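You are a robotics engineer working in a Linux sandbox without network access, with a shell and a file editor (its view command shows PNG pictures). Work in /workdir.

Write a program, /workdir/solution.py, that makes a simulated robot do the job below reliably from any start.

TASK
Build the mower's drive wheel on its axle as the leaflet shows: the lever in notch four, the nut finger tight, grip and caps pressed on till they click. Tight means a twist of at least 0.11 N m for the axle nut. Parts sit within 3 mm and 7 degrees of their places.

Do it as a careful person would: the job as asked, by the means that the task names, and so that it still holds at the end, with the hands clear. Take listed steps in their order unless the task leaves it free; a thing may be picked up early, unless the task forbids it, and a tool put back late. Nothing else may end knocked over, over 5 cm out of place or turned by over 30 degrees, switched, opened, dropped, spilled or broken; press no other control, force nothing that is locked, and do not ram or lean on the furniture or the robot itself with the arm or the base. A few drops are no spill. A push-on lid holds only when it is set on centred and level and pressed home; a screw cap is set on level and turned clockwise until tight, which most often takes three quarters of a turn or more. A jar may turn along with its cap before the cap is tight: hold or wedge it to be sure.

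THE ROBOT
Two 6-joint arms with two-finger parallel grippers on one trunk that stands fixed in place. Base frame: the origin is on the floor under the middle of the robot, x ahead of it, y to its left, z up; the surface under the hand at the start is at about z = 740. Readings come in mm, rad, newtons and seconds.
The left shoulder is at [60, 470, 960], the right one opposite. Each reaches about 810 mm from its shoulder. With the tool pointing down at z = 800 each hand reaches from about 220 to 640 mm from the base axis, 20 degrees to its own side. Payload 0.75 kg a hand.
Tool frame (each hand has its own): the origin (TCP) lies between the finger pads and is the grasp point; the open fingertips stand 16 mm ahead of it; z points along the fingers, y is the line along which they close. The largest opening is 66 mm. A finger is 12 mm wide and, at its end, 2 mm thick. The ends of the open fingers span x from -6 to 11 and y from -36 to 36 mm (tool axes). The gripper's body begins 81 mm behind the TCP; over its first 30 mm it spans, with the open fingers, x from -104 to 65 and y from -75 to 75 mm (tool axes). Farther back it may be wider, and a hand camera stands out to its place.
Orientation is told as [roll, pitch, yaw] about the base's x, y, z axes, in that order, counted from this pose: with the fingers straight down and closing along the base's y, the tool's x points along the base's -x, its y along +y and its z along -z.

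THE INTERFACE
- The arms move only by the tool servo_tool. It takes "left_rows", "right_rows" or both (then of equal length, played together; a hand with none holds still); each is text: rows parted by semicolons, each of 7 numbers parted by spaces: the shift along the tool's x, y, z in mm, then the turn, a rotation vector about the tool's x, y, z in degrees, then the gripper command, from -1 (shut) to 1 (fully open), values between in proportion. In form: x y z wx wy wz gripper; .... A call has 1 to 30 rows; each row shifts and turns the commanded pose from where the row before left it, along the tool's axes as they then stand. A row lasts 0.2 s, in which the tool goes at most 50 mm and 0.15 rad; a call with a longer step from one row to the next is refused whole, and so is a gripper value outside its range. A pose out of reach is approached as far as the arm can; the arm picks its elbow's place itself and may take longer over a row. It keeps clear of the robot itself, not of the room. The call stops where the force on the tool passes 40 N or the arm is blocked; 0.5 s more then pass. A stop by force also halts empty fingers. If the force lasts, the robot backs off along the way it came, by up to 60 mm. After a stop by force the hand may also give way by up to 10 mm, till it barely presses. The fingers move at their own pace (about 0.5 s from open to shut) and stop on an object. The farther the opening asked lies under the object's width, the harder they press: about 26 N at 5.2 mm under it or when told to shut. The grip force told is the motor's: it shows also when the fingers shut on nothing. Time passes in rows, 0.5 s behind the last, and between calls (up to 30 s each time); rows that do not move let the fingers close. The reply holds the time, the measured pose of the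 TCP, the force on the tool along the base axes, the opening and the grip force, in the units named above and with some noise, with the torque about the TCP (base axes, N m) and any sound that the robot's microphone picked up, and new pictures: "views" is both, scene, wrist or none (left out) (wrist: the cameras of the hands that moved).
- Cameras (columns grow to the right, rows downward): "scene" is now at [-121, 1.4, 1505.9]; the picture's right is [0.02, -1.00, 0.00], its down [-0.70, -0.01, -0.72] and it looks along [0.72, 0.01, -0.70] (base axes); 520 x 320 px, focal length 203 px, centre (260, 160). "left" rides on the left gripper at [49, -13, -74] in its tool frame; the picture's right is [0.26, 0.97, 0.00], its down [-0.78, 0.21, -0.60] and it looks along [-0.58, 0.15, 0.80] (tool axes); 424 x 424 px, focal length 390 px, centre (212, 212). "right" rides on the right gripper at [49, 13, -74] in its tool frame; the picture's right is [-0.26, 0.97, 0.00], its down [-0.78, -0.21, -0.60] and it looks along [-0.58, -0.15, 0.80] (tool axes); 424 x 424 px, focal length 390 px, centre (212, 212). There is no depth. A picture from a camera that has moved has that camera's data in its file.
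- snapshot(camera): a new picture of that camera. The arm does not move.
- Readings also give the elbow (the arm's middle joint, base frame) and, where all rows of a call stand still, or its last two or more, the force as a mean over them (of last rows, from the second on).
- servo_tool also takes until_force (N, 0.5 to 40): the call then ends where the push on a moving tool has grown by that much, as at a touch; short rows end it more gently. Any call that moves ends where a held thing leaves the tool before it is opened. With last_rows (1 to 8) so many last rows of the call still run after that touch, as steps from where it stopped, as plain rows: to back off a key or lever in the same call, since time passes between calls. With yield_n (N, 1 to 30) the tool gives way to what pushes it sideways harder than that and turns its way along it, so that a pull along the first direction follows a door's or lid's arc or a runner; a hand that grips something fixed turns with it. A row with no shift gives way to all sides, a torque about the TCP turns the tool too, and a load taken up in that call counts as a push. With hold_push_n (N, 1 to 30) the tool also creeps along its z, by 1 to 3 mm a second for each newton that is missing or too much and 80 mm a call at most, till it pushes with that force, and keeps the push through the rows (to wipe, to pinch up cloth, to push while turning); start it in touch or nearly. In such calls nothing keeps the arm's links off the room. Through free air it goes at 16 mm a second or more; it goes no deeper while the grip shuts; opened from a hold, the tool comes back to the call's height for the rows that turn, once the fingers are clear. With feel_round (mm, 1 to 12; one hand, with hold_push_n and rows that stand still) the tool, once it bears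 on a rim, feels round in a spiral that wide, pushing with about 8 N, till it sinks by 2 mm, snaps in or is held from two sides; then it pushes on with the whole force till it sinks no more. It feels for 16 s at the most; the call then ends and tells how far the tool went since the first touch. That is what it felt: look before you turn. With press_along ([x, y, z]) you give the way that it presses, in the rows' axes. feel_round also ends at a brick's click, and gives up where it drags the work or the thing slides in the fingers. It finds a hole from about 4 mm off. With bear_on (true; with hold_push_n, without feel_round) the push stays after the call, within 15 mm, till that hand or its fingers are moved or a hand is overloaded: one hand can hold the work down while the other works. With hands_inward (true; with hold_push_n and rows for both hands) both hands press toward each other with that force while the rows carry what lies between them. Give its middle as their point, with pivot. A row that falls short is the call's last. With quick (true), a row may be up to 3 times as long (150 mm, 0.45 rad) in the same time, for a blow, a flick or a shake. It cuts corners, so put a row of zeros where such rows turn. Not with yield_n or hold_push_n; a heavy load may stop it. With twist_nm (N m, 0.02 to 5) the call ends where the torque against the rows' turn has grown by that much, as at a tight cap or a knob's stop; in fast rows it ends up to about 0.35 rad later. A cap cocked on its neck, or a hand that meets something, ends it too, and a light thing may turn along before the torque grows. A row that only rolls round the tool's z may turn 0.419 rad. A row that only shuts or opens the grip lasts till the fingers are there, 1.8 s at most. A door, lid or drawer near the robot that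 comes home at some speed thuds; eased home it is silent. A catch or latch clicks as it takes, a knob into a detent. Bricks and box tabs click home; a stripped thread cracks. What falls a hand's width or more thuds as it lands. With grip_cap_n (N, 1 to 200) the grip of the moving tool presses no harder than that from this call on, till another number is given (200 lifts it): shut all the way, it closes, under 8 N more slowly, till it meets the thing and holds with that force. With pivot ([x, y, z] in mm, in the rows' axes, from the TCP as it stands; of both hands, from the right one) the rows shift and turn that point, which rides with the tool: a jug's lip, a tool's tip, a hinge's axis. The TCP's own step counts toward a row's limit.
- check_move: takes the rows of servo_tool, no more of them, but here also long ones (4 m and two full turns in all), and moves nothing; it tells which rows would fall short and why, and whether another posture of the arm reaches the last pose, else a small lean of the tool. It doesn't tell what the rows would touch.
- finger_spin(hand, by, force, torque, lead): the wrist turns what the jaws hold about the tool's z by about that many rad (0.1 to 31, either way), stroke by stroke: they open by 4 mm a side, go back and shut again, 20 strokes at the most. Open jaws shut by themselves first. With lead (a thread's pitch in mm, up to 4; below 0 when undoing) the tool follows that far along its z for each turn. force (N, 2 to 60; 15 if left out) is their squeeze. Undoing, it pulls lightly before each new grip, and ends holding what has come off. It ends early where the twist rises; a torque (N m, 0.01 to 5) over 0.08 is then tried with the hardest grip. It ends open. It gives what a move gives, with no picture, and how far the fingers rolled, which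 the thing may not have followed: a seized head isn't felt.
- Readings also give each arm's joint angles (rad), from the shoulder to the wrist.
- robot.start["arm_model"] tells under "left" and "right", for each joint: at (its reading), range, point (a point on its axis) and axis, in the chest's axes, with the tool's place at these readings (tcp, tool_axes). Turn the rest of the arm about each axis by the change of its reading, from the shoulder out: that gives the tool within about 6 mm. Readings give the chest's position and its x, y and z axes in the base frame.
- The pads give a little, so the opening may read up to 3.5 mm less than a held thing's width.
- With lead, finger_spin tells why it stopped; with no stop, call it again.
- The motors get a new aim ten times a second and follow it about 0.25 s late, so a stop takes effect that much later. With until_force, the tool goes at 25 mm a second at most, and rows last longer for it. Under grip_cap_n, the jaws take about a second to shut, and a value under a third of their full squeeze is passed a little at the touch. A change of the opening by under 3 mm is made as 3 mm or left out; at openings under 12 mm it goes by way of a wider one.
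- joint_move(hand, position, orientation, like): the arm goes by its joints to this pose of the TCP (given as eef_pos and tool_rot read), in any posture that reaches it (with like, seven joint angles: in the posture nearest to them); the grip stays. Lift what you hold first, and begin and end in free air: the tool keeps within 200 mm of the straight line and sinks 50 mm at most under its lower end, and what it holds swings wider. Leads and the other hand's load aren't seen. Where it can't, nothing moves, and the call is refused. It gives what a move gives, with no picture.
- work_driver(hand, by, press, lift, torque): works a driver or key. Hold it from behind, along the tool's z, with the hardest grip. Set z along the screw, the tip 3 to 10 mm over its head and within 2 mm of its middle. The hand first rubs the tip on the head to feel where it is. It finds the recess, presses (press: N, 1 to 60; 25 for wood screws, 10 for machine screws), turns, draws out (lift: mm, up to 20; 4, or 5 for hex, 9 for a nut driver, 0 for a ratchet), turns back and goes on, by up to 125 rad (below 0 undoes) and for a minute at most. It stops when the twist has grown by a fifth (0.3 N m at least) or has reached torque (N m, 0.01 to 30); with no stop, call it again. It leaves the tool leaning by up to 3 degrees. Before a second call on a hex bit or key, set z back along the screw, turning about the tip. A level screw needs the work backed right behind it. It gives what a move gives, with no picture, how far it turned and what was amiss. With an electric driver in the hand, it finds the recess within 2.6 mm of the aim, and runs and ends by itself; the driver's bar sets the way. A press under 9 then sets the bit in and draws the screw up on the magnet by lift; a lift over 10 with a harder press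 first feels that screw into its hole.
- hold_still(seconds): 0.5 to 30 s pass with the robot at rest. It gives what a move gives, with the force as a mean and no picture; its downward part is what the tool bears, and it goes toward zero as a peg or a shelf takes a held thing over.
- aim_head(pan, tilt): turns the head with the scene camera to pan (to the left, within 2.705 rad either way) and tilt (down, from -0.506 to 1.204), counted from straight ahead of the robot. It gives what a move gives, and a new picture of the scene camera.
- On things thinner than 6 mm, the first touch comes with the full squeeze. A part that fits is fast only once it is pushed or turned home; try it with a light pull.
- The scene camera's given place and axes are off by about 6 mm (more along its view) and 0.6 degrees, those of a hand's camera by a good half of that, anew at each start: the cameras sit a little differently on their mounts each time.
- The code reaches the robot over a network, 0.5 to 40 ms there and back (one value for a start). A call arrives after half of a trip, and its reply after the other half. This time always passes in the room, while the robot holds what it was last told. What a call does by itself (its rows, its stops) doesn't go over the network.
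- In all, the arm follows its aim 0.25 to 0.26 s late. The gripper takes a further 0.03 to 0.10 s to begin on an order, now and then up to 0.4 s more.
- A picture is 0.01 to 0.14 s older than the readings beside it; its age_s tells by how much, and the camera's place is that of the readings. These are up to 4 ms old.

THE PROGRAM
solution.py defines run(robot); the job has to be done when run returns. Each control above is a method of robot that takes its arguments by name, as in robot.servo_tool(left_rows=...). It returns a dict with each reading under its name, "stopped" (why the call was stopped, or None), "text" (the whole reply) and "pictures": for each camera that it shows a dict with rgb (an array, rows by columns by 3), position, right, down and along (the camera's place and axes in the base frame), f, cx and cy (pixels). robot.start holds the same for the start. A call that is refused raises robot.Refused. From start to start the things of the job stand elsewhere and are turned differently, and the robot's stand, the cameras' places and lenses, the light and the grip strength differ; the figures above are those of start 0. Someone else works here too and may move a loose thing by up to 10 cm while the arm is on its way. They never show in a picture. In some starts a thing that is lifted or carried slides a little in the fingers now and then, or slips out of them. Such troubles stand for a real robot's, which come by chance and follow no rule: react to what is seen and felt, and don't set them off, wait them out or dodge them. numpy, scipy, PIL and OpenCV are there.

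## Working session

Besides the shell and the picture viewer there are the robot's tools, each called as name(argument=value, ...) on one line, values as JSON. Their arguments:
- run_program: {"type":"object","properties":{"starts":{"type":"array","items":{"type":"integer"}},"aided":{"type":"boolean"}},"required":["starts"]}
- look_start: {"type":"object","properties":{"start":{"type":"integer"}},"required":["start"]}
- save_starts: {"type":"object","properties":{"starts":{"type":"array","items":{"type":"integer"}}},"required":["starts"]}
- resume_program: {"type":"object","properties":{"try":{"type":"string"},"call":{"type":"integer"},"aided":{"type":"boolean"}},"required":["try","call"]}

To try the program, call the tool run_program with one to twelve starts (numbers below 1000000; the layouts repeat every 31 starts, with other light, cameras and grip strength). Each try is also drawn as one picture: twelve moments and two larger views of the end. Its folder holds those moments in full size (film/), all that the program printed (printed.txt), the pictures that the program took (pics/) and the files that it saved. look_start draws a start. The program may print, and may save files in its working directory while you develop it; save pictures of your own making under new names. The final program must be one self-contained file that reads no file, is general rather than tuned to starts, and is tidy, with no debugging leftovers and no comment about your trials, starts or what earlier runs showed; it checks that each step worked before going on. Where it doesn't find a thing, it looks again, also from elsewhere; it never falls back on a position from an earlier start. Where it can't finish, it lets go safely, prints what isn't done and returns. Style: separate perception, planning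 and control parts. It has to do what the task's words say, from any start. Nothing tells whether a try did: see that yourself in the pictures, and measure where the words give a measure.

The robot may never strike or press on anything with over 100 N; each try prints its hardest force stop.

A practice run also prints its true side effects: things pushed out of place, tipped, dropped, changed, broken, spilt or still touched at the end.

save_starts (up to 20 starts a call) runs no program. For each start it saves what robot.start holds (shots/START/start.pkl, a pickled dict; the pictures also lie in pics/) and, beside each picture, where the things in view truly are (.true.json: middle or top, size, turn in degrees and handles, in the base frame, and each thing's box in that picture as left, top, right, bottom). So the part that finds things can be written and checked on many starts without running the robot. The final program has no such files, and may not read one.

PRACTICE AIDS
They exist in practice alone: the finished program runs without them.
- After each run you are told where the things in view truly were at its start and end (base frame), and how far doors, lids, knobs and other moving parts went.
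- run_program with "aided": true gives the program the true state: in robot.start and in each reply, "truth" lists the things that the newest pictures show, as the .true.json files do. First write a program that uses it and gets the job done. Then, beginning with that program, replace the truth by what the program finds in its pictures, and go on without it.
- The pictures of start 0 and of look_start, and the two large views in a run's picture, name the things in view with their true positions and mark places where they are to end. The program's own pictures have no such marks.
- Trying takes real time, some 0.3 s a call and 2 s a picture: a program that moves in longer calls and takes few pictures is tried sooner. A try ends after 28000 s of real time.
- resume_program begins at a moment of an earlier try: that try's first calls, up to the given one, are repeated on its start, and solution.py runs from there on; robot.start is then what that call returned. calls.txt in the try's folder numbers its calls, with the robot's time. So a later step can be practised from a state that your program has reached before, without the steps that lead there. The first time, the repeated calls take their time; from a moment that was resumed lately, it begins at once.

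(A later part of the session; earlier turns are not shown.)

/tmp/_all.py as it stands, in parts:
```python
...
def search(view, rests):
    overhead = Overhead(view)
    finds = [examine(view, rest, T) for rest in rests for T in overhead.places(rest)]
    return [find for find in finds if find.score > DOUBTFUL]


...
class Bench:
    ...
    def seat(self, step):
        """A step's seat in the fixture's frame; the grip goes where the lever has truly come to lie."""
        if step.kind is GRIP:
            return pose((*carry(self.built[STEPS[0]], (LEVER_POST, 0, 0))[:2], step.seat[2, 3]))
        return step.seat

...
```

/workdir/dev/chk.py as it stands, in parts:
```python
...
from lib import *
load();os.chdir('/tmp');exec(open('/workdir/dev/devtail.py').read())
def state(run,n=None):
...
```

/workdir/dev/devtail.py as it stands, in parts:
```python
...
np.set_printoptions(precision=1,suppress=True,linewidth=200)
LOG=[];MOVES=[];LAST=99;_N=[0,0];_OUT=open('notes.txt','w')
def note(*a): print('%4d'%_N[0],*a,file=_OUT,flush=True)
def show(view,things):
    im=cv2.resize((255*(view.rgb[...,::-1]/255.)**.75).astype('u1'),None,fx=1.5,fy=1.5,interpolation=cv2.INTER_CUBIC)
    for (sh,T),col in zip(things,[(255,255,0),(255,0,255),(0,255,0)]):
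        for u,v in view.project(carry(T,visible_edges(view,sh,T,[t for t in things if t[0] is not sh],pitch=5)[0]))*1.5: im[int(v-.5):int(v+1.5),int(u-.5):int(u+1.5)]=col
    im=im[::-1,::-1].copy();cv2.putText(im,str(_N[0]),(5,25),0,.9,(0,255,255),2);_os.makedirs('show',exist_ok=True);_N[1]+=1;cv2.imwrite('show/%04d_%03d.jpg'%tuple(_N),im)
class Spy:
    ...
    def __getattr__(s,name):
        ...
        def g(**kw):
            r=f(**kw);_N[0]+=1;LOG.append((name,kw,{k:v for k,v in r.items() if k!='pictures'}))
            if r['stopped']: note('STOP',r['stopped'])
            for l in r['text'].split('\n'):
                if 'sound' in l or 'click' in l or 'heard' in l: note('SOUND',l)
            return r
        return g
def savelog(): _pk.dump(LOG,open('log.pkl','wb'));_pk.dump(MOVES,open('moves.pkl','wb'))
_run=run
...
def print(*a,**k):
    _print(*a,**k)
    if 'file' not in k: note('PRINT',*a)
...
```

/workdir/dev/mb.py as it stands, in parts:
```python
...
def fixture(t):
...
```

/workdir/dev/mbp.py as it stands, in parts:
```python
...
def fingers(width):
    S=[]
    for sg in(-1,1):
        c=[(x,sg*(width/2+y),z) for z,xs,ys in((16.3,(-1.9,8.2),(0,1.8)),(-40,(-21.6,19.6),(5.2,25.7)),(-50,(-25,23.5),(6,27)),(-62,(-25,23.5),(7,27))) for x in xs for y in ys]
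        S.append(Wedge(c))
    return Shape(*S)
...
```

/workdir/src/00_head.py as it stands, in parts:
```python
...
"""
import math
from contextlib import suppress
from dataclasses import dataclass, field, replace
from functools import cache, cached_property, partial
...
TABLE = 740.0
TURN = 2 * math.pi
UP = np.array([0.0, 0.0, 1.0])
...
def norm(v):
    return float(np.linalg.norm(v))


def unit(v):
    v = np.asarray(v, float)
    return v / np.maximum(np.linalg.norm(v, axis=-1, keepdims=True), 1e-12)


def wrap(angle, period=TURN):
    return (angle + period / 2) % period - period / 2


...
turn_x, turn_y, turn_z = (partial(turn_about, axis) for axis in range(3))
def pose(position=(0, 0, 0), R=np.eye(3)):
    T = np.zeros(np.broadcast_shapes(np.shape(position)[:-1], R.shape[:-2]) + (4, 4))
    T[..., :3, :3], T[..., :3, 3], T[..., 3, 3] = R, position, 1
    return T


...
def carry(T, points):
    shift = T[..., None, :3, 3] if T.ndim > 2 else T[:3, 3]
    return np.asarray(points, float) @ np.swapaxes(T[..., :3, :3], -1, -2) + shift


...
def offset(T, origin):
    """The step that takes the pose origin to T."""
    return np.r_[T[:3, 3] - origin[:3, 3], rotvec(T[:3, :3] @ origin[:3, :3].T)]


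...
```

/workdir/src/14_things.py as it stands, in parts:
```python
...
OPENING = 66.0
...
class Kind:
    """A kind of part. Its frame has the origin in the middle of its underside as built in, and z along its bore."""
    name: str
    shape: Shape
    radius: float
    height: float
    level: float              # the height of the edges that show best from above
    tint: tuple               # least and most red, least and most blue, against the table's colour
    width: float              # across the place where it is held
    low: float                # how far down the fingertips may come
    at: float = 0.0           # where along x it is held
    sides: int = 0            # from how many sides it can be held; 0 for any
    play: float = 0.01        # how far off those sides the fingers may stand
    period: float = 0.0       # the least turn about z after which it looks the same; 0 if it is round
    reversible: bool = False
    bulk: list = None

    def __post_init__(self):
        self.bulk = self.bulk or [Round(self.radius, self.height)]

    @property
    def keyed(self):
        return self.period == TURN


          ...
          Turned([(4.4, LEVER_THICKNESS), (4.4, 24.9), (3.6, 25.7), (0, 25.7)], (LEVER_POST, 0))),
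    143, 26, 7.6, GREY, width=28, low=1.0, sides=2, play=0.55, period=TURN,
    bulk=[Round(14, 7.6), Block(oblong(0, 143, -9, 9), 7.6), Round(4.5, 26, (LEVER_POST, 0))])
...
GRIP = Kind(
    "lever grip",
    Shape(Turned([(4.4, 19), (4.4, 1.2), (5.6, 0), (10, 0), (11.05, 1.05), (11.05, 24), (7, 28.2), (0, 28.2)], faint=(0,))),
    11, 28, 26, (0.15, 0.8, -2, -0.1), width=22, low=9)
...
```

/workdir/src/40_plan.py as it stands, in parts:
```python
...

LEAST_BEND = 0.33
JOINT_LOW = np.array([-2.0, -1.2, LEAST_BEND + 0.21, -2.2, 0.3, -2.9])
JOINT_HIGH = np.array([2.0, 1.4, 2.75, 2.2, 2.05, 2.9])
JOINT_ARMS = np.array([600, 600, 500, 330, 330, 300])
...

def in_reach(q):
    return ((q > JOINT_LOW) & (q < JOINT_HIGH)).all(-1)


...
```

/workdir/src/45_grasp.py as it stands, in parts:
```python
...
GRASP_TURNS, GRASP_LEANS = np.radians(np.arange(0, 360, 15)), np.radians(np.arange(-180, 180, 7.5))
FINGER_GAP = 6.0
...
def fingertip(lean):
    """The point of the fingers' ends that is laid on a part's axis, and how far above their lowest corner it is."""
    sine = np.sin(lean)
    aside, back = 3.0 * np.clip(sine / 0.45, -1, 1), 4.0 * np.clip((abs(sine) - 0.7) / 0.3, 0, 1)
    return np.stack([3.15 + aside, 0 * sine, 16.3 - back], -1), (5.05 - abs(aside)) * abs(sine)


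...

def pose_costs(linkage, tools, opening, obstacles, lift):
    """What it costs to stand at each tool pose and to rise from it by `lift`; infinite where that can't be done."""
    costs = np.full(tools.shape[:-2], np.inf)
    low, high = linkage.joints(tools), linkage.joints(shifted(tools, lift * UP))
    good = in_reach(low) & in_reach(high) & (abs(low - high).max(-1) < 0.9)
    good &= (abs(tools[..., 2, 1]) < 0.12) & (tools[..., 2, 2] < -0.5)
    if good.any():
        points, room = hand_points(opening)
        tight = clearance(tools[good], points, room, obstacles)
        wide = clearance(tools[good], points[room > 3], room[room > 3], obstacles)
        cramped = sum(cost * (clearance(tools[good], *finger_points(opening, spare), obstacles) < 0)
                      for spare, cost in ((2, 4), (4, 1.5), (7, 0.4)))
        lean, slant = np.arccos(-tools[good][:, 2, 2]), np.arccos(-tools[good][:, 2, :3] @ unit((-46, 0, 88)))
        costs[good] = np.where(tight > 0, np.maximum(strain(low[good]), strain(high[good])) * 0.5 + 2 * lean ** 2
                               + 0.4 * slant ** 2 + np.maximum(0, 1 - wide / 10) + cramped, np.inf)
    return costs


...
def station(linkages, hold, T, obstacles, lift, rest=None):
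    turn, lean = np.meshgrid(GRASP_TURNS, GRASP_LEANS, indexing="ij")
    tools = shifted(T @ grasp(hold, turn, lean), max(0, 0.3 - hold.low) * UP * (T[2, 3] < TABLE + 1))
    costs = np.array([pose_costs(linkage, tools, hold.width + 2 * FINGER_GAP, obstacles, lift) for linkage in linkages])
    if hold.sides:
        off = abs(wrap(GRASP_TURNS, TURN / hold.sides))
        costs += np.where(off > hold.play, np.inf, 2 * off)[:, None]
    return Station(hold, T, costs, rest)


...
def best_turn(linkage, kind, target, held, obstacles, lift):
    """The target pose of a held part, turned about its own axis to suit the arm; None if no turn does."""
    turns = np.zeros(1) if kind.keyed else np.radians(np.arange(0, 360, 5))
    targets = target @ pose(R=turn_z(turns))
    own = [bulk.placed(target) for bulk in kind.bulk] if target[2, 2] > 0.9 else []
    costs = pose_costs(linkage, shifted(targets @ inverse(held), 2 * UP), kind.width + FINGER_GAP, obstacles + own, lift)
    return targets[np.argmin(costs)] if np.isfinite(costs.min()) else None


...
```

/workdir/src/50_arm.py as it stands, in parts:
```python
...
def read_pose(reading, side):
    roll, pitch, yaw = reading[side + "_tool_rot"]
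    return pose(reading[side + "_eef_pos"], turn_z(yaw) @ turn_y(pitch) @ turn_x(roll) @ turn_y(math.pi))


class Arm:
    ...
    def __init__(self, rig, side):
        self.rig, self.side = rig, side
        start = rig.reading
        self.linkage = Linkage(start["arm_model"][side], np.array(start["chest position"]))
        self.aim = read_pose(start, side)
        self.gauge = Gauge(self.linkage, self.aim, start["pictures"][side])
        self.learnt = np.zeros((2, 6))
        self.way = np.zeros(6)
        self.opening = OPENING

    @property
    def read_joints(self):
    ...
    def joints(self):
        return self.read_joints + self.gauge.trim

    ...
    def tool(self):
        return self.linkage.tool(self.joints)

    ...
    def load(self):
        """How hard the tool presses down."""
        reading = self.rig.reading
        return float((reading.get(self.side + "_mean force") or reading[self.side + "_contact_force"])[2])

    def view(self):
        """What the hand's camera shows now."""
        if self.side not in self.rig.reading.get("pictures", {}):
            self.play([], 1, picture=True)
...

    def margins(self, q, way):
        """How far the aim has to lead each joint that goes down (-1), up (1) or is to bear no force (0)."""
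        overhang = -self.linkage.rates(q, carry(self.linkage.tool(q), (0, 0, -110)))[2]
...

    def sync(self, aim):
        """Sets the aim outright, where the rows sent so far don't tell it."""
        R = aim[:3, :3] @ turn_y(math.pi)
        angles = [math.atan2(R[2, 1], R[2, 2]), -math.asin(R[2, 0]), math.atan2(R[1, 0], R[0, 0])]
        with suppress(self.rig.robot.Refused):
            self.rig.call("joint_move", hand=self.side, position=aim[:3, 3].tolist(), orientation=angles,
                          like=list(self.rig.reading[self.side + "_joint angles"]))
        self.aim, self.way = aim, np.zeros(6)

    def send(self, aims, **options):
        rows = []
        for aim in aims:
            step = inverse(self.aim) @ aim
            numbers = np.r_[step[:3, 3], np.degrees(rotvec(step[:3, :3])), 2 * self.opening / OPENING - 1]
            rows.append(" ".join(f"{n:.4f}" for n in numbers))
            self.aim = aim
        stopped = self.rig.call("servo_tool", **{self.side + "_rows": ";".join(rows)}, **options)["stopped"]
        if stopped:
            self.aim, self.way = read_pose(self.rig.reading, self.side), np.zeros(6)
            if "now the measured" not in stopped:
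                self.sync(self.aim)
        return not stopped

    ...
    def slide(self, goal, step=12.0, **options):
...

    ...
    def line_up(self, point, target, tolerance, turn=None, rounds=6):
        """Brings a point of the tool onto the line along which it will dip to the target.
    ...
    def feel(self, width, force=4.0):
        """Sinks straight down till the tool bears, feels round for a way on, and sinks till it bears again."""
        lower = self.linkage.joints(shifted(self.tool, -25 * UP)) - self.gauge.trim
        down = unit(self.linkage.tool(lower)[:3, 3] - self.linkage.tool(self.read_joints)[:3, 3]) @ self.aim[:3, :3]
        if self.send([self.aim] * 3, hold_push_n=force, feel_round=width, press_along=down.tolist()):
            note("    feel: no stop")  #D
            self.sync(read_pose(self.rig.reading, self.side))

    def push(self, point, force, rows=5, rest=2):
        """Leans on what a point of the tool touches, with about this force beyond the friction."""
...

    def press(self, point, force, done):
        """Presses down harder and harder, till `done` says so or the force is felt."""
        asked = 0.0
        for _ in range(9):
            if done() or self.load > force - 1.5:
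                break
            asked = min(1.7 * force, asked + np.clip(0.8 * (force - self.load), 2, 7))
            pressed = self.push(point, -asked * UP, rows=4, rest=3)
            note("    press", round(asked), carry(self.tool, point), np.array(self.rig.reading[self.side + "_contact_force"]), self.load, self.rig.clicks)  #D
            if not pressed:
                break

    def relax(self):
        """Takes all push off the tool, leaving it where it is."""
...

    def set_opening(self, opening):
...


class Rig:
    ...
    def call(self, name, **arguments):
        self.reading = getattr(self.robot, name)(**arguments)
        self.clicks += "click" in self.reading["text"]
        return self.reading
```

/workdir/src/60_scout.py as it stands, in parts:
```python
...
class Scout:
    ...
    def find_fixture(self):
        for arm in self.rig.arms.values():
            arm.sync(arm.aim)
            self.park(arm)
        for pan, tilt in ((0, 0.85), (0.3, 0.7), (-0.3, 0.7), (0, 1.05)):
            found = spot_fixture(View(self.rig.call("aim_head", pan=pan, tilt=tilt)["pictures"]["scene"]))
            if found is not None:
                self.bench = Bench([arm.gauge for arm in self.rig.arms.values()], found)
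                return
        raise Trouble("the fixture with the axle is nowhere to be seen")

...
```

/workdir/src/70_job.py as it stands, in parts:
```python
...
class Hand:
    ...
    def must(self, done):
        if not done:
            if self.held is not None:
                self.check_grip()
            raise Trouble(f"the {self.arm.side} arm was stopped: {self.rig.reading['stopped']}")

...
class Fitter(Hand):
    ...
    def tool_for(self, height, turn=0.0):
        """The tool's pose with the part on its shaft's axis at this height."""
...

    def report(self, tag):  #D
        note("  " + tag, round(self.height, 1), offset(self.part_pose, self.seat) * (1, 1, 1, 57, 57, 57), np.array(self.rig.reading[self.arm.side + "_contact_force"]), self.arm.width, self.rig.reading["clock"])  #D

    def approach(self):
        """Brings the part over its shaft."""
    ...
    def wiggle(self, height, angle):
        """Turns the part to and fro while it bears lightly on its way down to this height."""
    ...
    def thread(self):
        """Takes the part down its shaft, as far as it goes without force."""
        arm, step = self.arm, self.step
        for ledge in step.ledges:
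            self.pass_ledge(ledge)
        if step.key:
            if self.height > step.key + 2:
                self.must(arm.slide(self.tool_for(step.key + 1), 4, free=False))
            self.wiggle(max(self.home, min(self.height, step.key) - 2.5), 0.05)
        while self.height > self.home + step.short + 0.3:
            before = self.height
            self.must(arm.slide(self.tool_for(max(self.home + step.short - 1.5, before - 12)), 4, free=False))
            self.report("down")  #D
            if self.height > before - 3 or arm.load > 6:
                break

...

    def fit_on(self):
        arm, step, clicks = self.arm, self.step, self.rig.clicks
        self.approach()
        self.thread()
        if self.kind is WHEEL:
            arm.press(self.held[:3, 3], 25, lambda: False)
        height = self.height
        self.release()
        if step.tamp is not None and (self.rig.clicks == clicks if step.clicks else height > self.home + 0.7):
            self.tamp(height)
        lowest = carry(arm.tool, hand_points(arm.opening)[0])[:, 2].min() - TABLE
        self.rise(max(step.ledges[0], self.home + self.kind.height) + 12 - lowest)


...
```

```bash
cd /workdir
python3 - <<'E'
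p='src/50_arm.py';s=open(p).read()
a=s.index('    def sync(self, aim):');b=s.index('    def send(')
s=s[:a]+'''    def sync(self):
        """Aims the arm at where it stands; needed wherever the rows sent so far don't tell its aim."""
        self.aim = self.linkage.tool(self.read_joints + self.margins(self.joints, 0))
        self.way = np.zeros(6)
        R = self.aim[:3, :3] @ turn_y(math.pi)
        angles = [math.atan2(R[2, 1], R[2, 2]), -math.asin(R[2, 0]), math.atan2(R[1, 0], R[0, 0])]
        before, n = self.tool, _N[0]  #D
        with suppress(self.rig.robot.Refused):
            self.rig.call("joint_move", hand=self.side, position=self.aim[:3, 3].tolist(), orientation=angles,
                          like=list(self.rig.reading[self.side + "_joint angles"]))
        note("    sync", "REFUSED" if n == _N[0] else "", offset(self.tool, before)[:3])  #D

'''+s[b:]
s=s.replace('''        stopped = self.rig.call("servo_tool", **{self.side + "_rows": ";".join(rows)}, **options)["stopped"]
        if stopped:
            self.aim, self.way = read_pose(self.rig.reading, self.side), np.zeros(6)
            if "now the measured" not in stopped:
                self.sync(self.aim)
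        return not stopped''','''        self.stop = self.rig.call("servo_tool", **{self.side + "_rows": ";".join(rows)}, **options)["stopped"]
        if self.stop or "feel_round" in options:
            self.sync()
        return not self.stop''')
s=s.replace('''        self.opening = OPENING

    @property''','''        self.opening, self.stop = OPENING, None

    @property''')
s=s.replace('''        if self.send([self.aim] * 3, hold_push_n=force, feel_round=width, press_along=down.tolist()):
            note("    feel: no stop")  #D
            self.sync(read_pose(self.rig.reading, self.side))''','''        self.send([self.aim] * 3, hold_push_n=force, feel_round=width, press_along=down.tolist())''')
s=s.replace('''def press(self, point, force, done):''','''def press(self, point, force, done, along=-UP):''')
s=s.replace("pressed = self.push(point, -asked * UP, rows=4, rest=3)","pressed = self.push(point, asked * along, rows=4, rest=3)\n            PUSHES.append((self.side, self.linkage.joints(self.aim) - self.read_joints - self.margins(self.joints, 0), self.read_joints, self.rig.reading, asked, pressed))  #D")
s=s.replace('''self.clicks += "click" in self.reading["text"]''','''self.clicks += bool(re.search("heard:.*(snap|click)", self.reading["text"]))''')
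open(p,'w').write(s)
p='src/00_head.py';s=open(p).read();s=s.replace("import math\n","import math\nimport re\n");open(p,'w').write(s)
p='src/60_scout.py';s=open(p).read()
s=s.replace("arm.sync(arm.aim)","arm.sync()").replace("{self.rig.reading['stopped']}","{arm.stop}")
open(p,'w').write(s)
p='src/14_things.py';s=open(p).read()
s=s.replace("width=28, low=1.0, sides=2, play=0.55, period=TURN,","width=18.1, low=1.0, at=20, sides=2, period=TURN,")
s=s.replace("    play: float = 0.01        # how far off those sides the fingers may stand\n","")
open(p,'w').write(s)
p='src/45_grasp.py';s=open(p).read()
s=s.replace('''        off = abs(wrap(GRASP_TURNS, TURN / hold.sides))
        costs += np.where(off > hold.play, np.inf, 2 * off)[:, None]''','''        costs[:, abs(wrap(GRASP_TURNS, TURN / hold.sides)) > 0.01] = np.inf''')
s=s.replace('''def pose_costs(linkage, tools, opening, obstacles, lift):
    """What it costs to stand at each tool pose and to rise from it by `lift`; infinite where that can't be done."""''','''def pose_costs(linkage, tools, opening, obstacles, lift, lenient=False):
    """What it costs to stand at each tool pose and to rise from it by `lift`; infinite where that can't be done.

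    Plans keep some reserve, which is given up (`lenient`) once the part is in the fingers.
    """''')
s=s.replace('''    good = in_reach(low) & in_reach(high) & (abs(low - high).max(-1) < 0.9)
    good &= (abs(tools[..., 2, 1]) < 0.12) & (tools[..., 2, 2] < -0.5)''','''    reserve = 0.0 if lenient else 1.0
    good = in_reach(low, reserve) & in_reach(high, reserve) & (abs(low - high).max(-1) < 1.1 - 0.2 * reserve)
    good &= (abs(tools[..., 2, 1]) < 0.25 - 0.13 * reserve) & (tools[..., 2, 2] < -0.36 - 0.14 * reserve)''')
s=s.replace("np.where(tight > 0, np.maximum","np.where(tight > 2.5 * reserve - 2.5, np.maximum")
s=s.replace("+ np.maximum(0, 1 - wide / 10) + cramped, np.inf)","+ np.maximum(0, 1 - wide / 10) + cramped + np.maximum(0, -tight), np.inf)")
s=s.replace("kind.width + FINGER_GAP, obstacles + own, lift)","kind.width + FINGER_GAP, obstacles + own, lift,\n                       lenient=True)")
open(p,'w').write(s)
p='src/40_plan.py';s=open(p).read()
s=s.replace('''LEAST_BEND = 0.33
JOINT_LOW = np.array([-2.0, -1.2, LEAST_BEND + 0.21, -2.2, 0.3, -2.9])
JOINT_HIGH = np.array([2.0, 1.4, 2.75, 2.2, 2.05, 2.9])''','''LEAST_BEND = 0.2
JOINT_LOW = np.array([-2.1, -1.3, LEAST_BEND + 0.21, -2.4, 0.2, -3.0])
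JOINT_HIGH = np.array([2.1, 1.5, 2.85, 2.4, 2.15, 3.0])
JOINT_RESERVE = np.array([0.1, 0.1, 0.15, 0.2, 0.1, 0.15])''')
s=s.replace('''def in_reach(q):
    return ((q > JOINT_LOW) & (q < JOINT_HIGH)).all(-1)''','''def in_reach(q, reserve=1.0):
    return ((q > JOINT_LOW + reserve * JOINT_RESERVE) & (q < JOINT_HIGH - reserve * JOINT_RESERVE)).all(-1)''')
open(p,'w').write(s)
p='src/70_job.py';s=open(p).read()
s=s.replace("{self.rig.reading['stopped']}","{self.arm.stop}")
a=s.index('        while self.height > self.home + step.short + 0.3:');b=s.index('    def fit_on')
s=s[:a]+'''        goal, stalls = self.home + step.short, 0
        while self.height > goal + 0.5 and stalls < 2:
            before = self.height
            if stalls and not self.kind.keyed:
                self.wiggle(max(goal - 1.5, before - 6), 0.15)
            else:
                self.must(arm.slide(self.tool_for(max(goal - 1.5, before - 8)), 3, free=False))
                self.report("down")  #D
            stalls = stalls + 1 if self.height > before - 2.5 else 0

    def tamp(self, height):
        """Presses the part, which stands at this height, home with the fingertips on its top.

        The grip sits beyond the plate's edge, so it is pressed toward the axle too, lest the lever tips.
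        """
        arm, step, clicks = self.arm, self.step, self.rig.clicks
        inward = unit((self.bench.fixture.pose - self.seat)[:3, 3] * (1, 1, 0)) * (self.kind is GRIP)
        tip, above = fingertip(-math.asin(arm.tool[2, 0]))
        top = np.r_[self.seat[:2, 3], TABLE + height + self.kind.height + above] + 2 * inward
        self.must(arm.slide(pose(top + 7 * UP, arm.tool[:3, :3]) @ pose(-tip), 5))
        self.must(arm.slide(pose(top + 3.5 * UP, arm.tool[:3, :3]) @ pose(-tip), 3))
        arm.line_up(tip, top, 0.8)
        arm.set_opening(step.tamp)
        for _ in range(12):
            before = carry(arm.tool, tip)[2]
            self.must(arm.slide(pose((*top[:2], before - 6), arm.tool[:3, :3]) @ pose(-tip), 3, free=False))
            note("  tamp", carry(arm.tool, tip) - top, arm.load, arm.width)  #D
            if arm.load > 4.5 or carry(arm.tool, tip)[2] > before - 1.5:
                break
        arm.press(tip, 32, lambda: self.rig.clicks > clicks, 0.4 * inward - UP)
        arm.relax()
        note("  tamped", carry(arm.tool, tip)[2] - above - self.kind.height - TABLE, self.home)  #D
        if step.tamp:
            arm.set_opening(step.tamp + 8)

'''+s[b:]
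s=s.replace('''self.rig.reading["clock"])  #D
''','''self.rig.reading["clock"])  #D
        peek(self)  #D
''')
open(p,'w').write(s)
p='dev/devtail.py';s=open(p).read()
s=s.replace("MOVES=[];","MOVES=[];PUSHES=[];PEEK=False;").replace("_pk.dump(MOVES,open('moves.pkl','wb'))","_pk.dump(MOVES,open('moves.pkl','wb'));_pk.dump([p[:3]+({k:v for k,v in p[3].items() if k!='pictures'},)+p[4:] for p in PUSHES],open('pushes.pkl','wb'))")
s=s.replace("if r['stopped']: note('STOP',r['stopped'])","if r['stopped']: note('STOP',r['stopped'].split('):')[-1].split(';')[0][:90])")
s+='''def peek(hand):
    if not PEEK: return
    keep=hand.rig.reading;r=hand.rig.call('snapshot',camera=hand.arm.side)
    T=hand.part_pose;ts=[t for t in r.get('truth',[]) if t['name']==hand.kind.name]
    if ts:
        t=min(ts,key=lambda t:norm(np.array(t['centre'])-T[:3,3]));note('      true',t['foot_top_z'][0]-740,'tilt',t['tilt'],'yaw',t['yaw'])
    v=hand.arm.view();show(v,[(hand.kind.shape,T)]);hand.rig.reading=keep
'''
open(p,'w').write(s)
E
cat > nt <<'E'
#!/bin/bash
grep -v "line up\|  hunt\|fixture [lr]\|  found\|confirm\|  fixture\|^  File\|^    \^\|~~" /workdir/runs/$1/notes.txt | sed 's/  */ /g; s/\([0-9]\.[0-9]\)[0-9][0-9][0-9]*/\1/g' | cut -c1-150
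E
python3 - <<'E'
import pickle
st=pickle.load(open('/workdir/runs/018_start0/log.pkl','rb'))[0][2];print(st['arm_model']['left']['range'])
E
echo "LAST=12;PEEK=True" > dev/opt.py; ./mk.sh devtail opt; timeout 550 python3 dev/t4.py 017 | cut -c1-60
```

```text
[[-3.05433, 3.05433], [-1.81514, 1.22173], [0.0, 0.0], [0.03491, 3.10669], [-3.05433, 3.05433], [-1.8326, 2.19911], [-3.05433, 3.05433]]
start0 r0 r15 r7 r59(4) l15 r15 l15 r15 r15 l15 l15 l15 l15 
start1 r0 l0 r7 r82(8)>r44 l15 r15 l15 r15 r15 l15 l22 l15 l
start10 r0 r15 r7 r60(9)>r44 r7 r15 l45(4) r15 r15 l44(4) r2
start17 r15(7)>r37 r7(5)>l22 r37(3) l44(4) l22 r7(5)>l22 l29
start2 l22(6)>r0 l22 r7 r82(8)>r44 r7 r15 l29 r15 r15 l29 r2
start20 r7 r7 r0 r52(3) r7 r7 l7(4)>r7 r7 r15 l15(7)>r37 r7 
start4 r7 r7 r7 r59(5) r22 r7 l37(2) r7 r7 l37(2) l37(2) l37
start5 r15(5)>r0 r15 r7 r82(7)>r44 l22 r7 r22 r7 r15 [ball b
start6 r7 r15 r7 r59(4) r22 r15 r7 r7 r7 [hub cap 4] l29 r29
start7 r29 r29 r22 r52(3) l22 r29 l22 r29 r29 l22 l22 l22 l2
start8 r15(5)>r0 r7 r7 r67(9)>r44 r7 r7 l29 r7 r7 l29 r22 l2
start9 r7 r22 r7 r44(3) r22 r7 r7 r22 r7 l29 l29 l29 r7 l29 
```

```bash
cd /workdir && ls && wc -l src/*.py dev/*.py && cat dev/opt.py && cat mk.sh
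```

```text
__pycache__
dev
grid.py
mk.sh
nt
pics
runs
sheet.py
shots
solution.py
src
start0
up.py
v
   114 src/00_head.py
    53 src/05_kin.py
   147 src/10_solids.py
    51 src/12_bulk.py
   192 src/14_things.py
   192 src/20_fit.py
   123 src/25_calib.py
   167 src/30_find.py
   151 src/35_bench.py
   126 src/40_plan.py
   221 src/45_grasp.py
   213 src/50_arm.py
   137 src/60_scout.py
   325 src/70_job.py
    14 dev/an1.py
    14 dev/an2.py
   100 dev/base.py
     6 dev/chk.py
    21 dev/data9.py
    19 dev/det.py
    82 dev/devtail.py
    32 dev/ds.py
    53 dev/err1.py
    22 dev/err2.py
    34 dev/exp1.py
    44 dev/exp2.py
    13 dev/grid.py
    32 dev/lead.py
    15 dev/lead2.py
    18 dev/lead3.py
     7 dev/lg.py
    38 dev/lib.py
    67 dev/mb.py
    24 dev/mb2.py
    71 dev/mb3.py
    39 dev/mb4.py
    17 dev/mbf.py
    75 dev/mbp.py
     1 dev/opt.py
    16 dev/ortho.py
    13 dev/sc.py
     6 dev/sh.py
    11 dev/st.py
    19 dev/stiff.py
     8 dev/t1.py
     6 dev/t2.py
    13 dev/t3.py
    20 dev/t4.py
    15 dev/t5.py
    23 dev/tri.py
  3220 total
LAST=12;PEEK=True
#!/bin/bash
cd /workdir; cat src/*.py > solution.py; for f in "$@"; do cat dev/$f.py >> solution.py; done; python3 -m py_compile solution.py
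```

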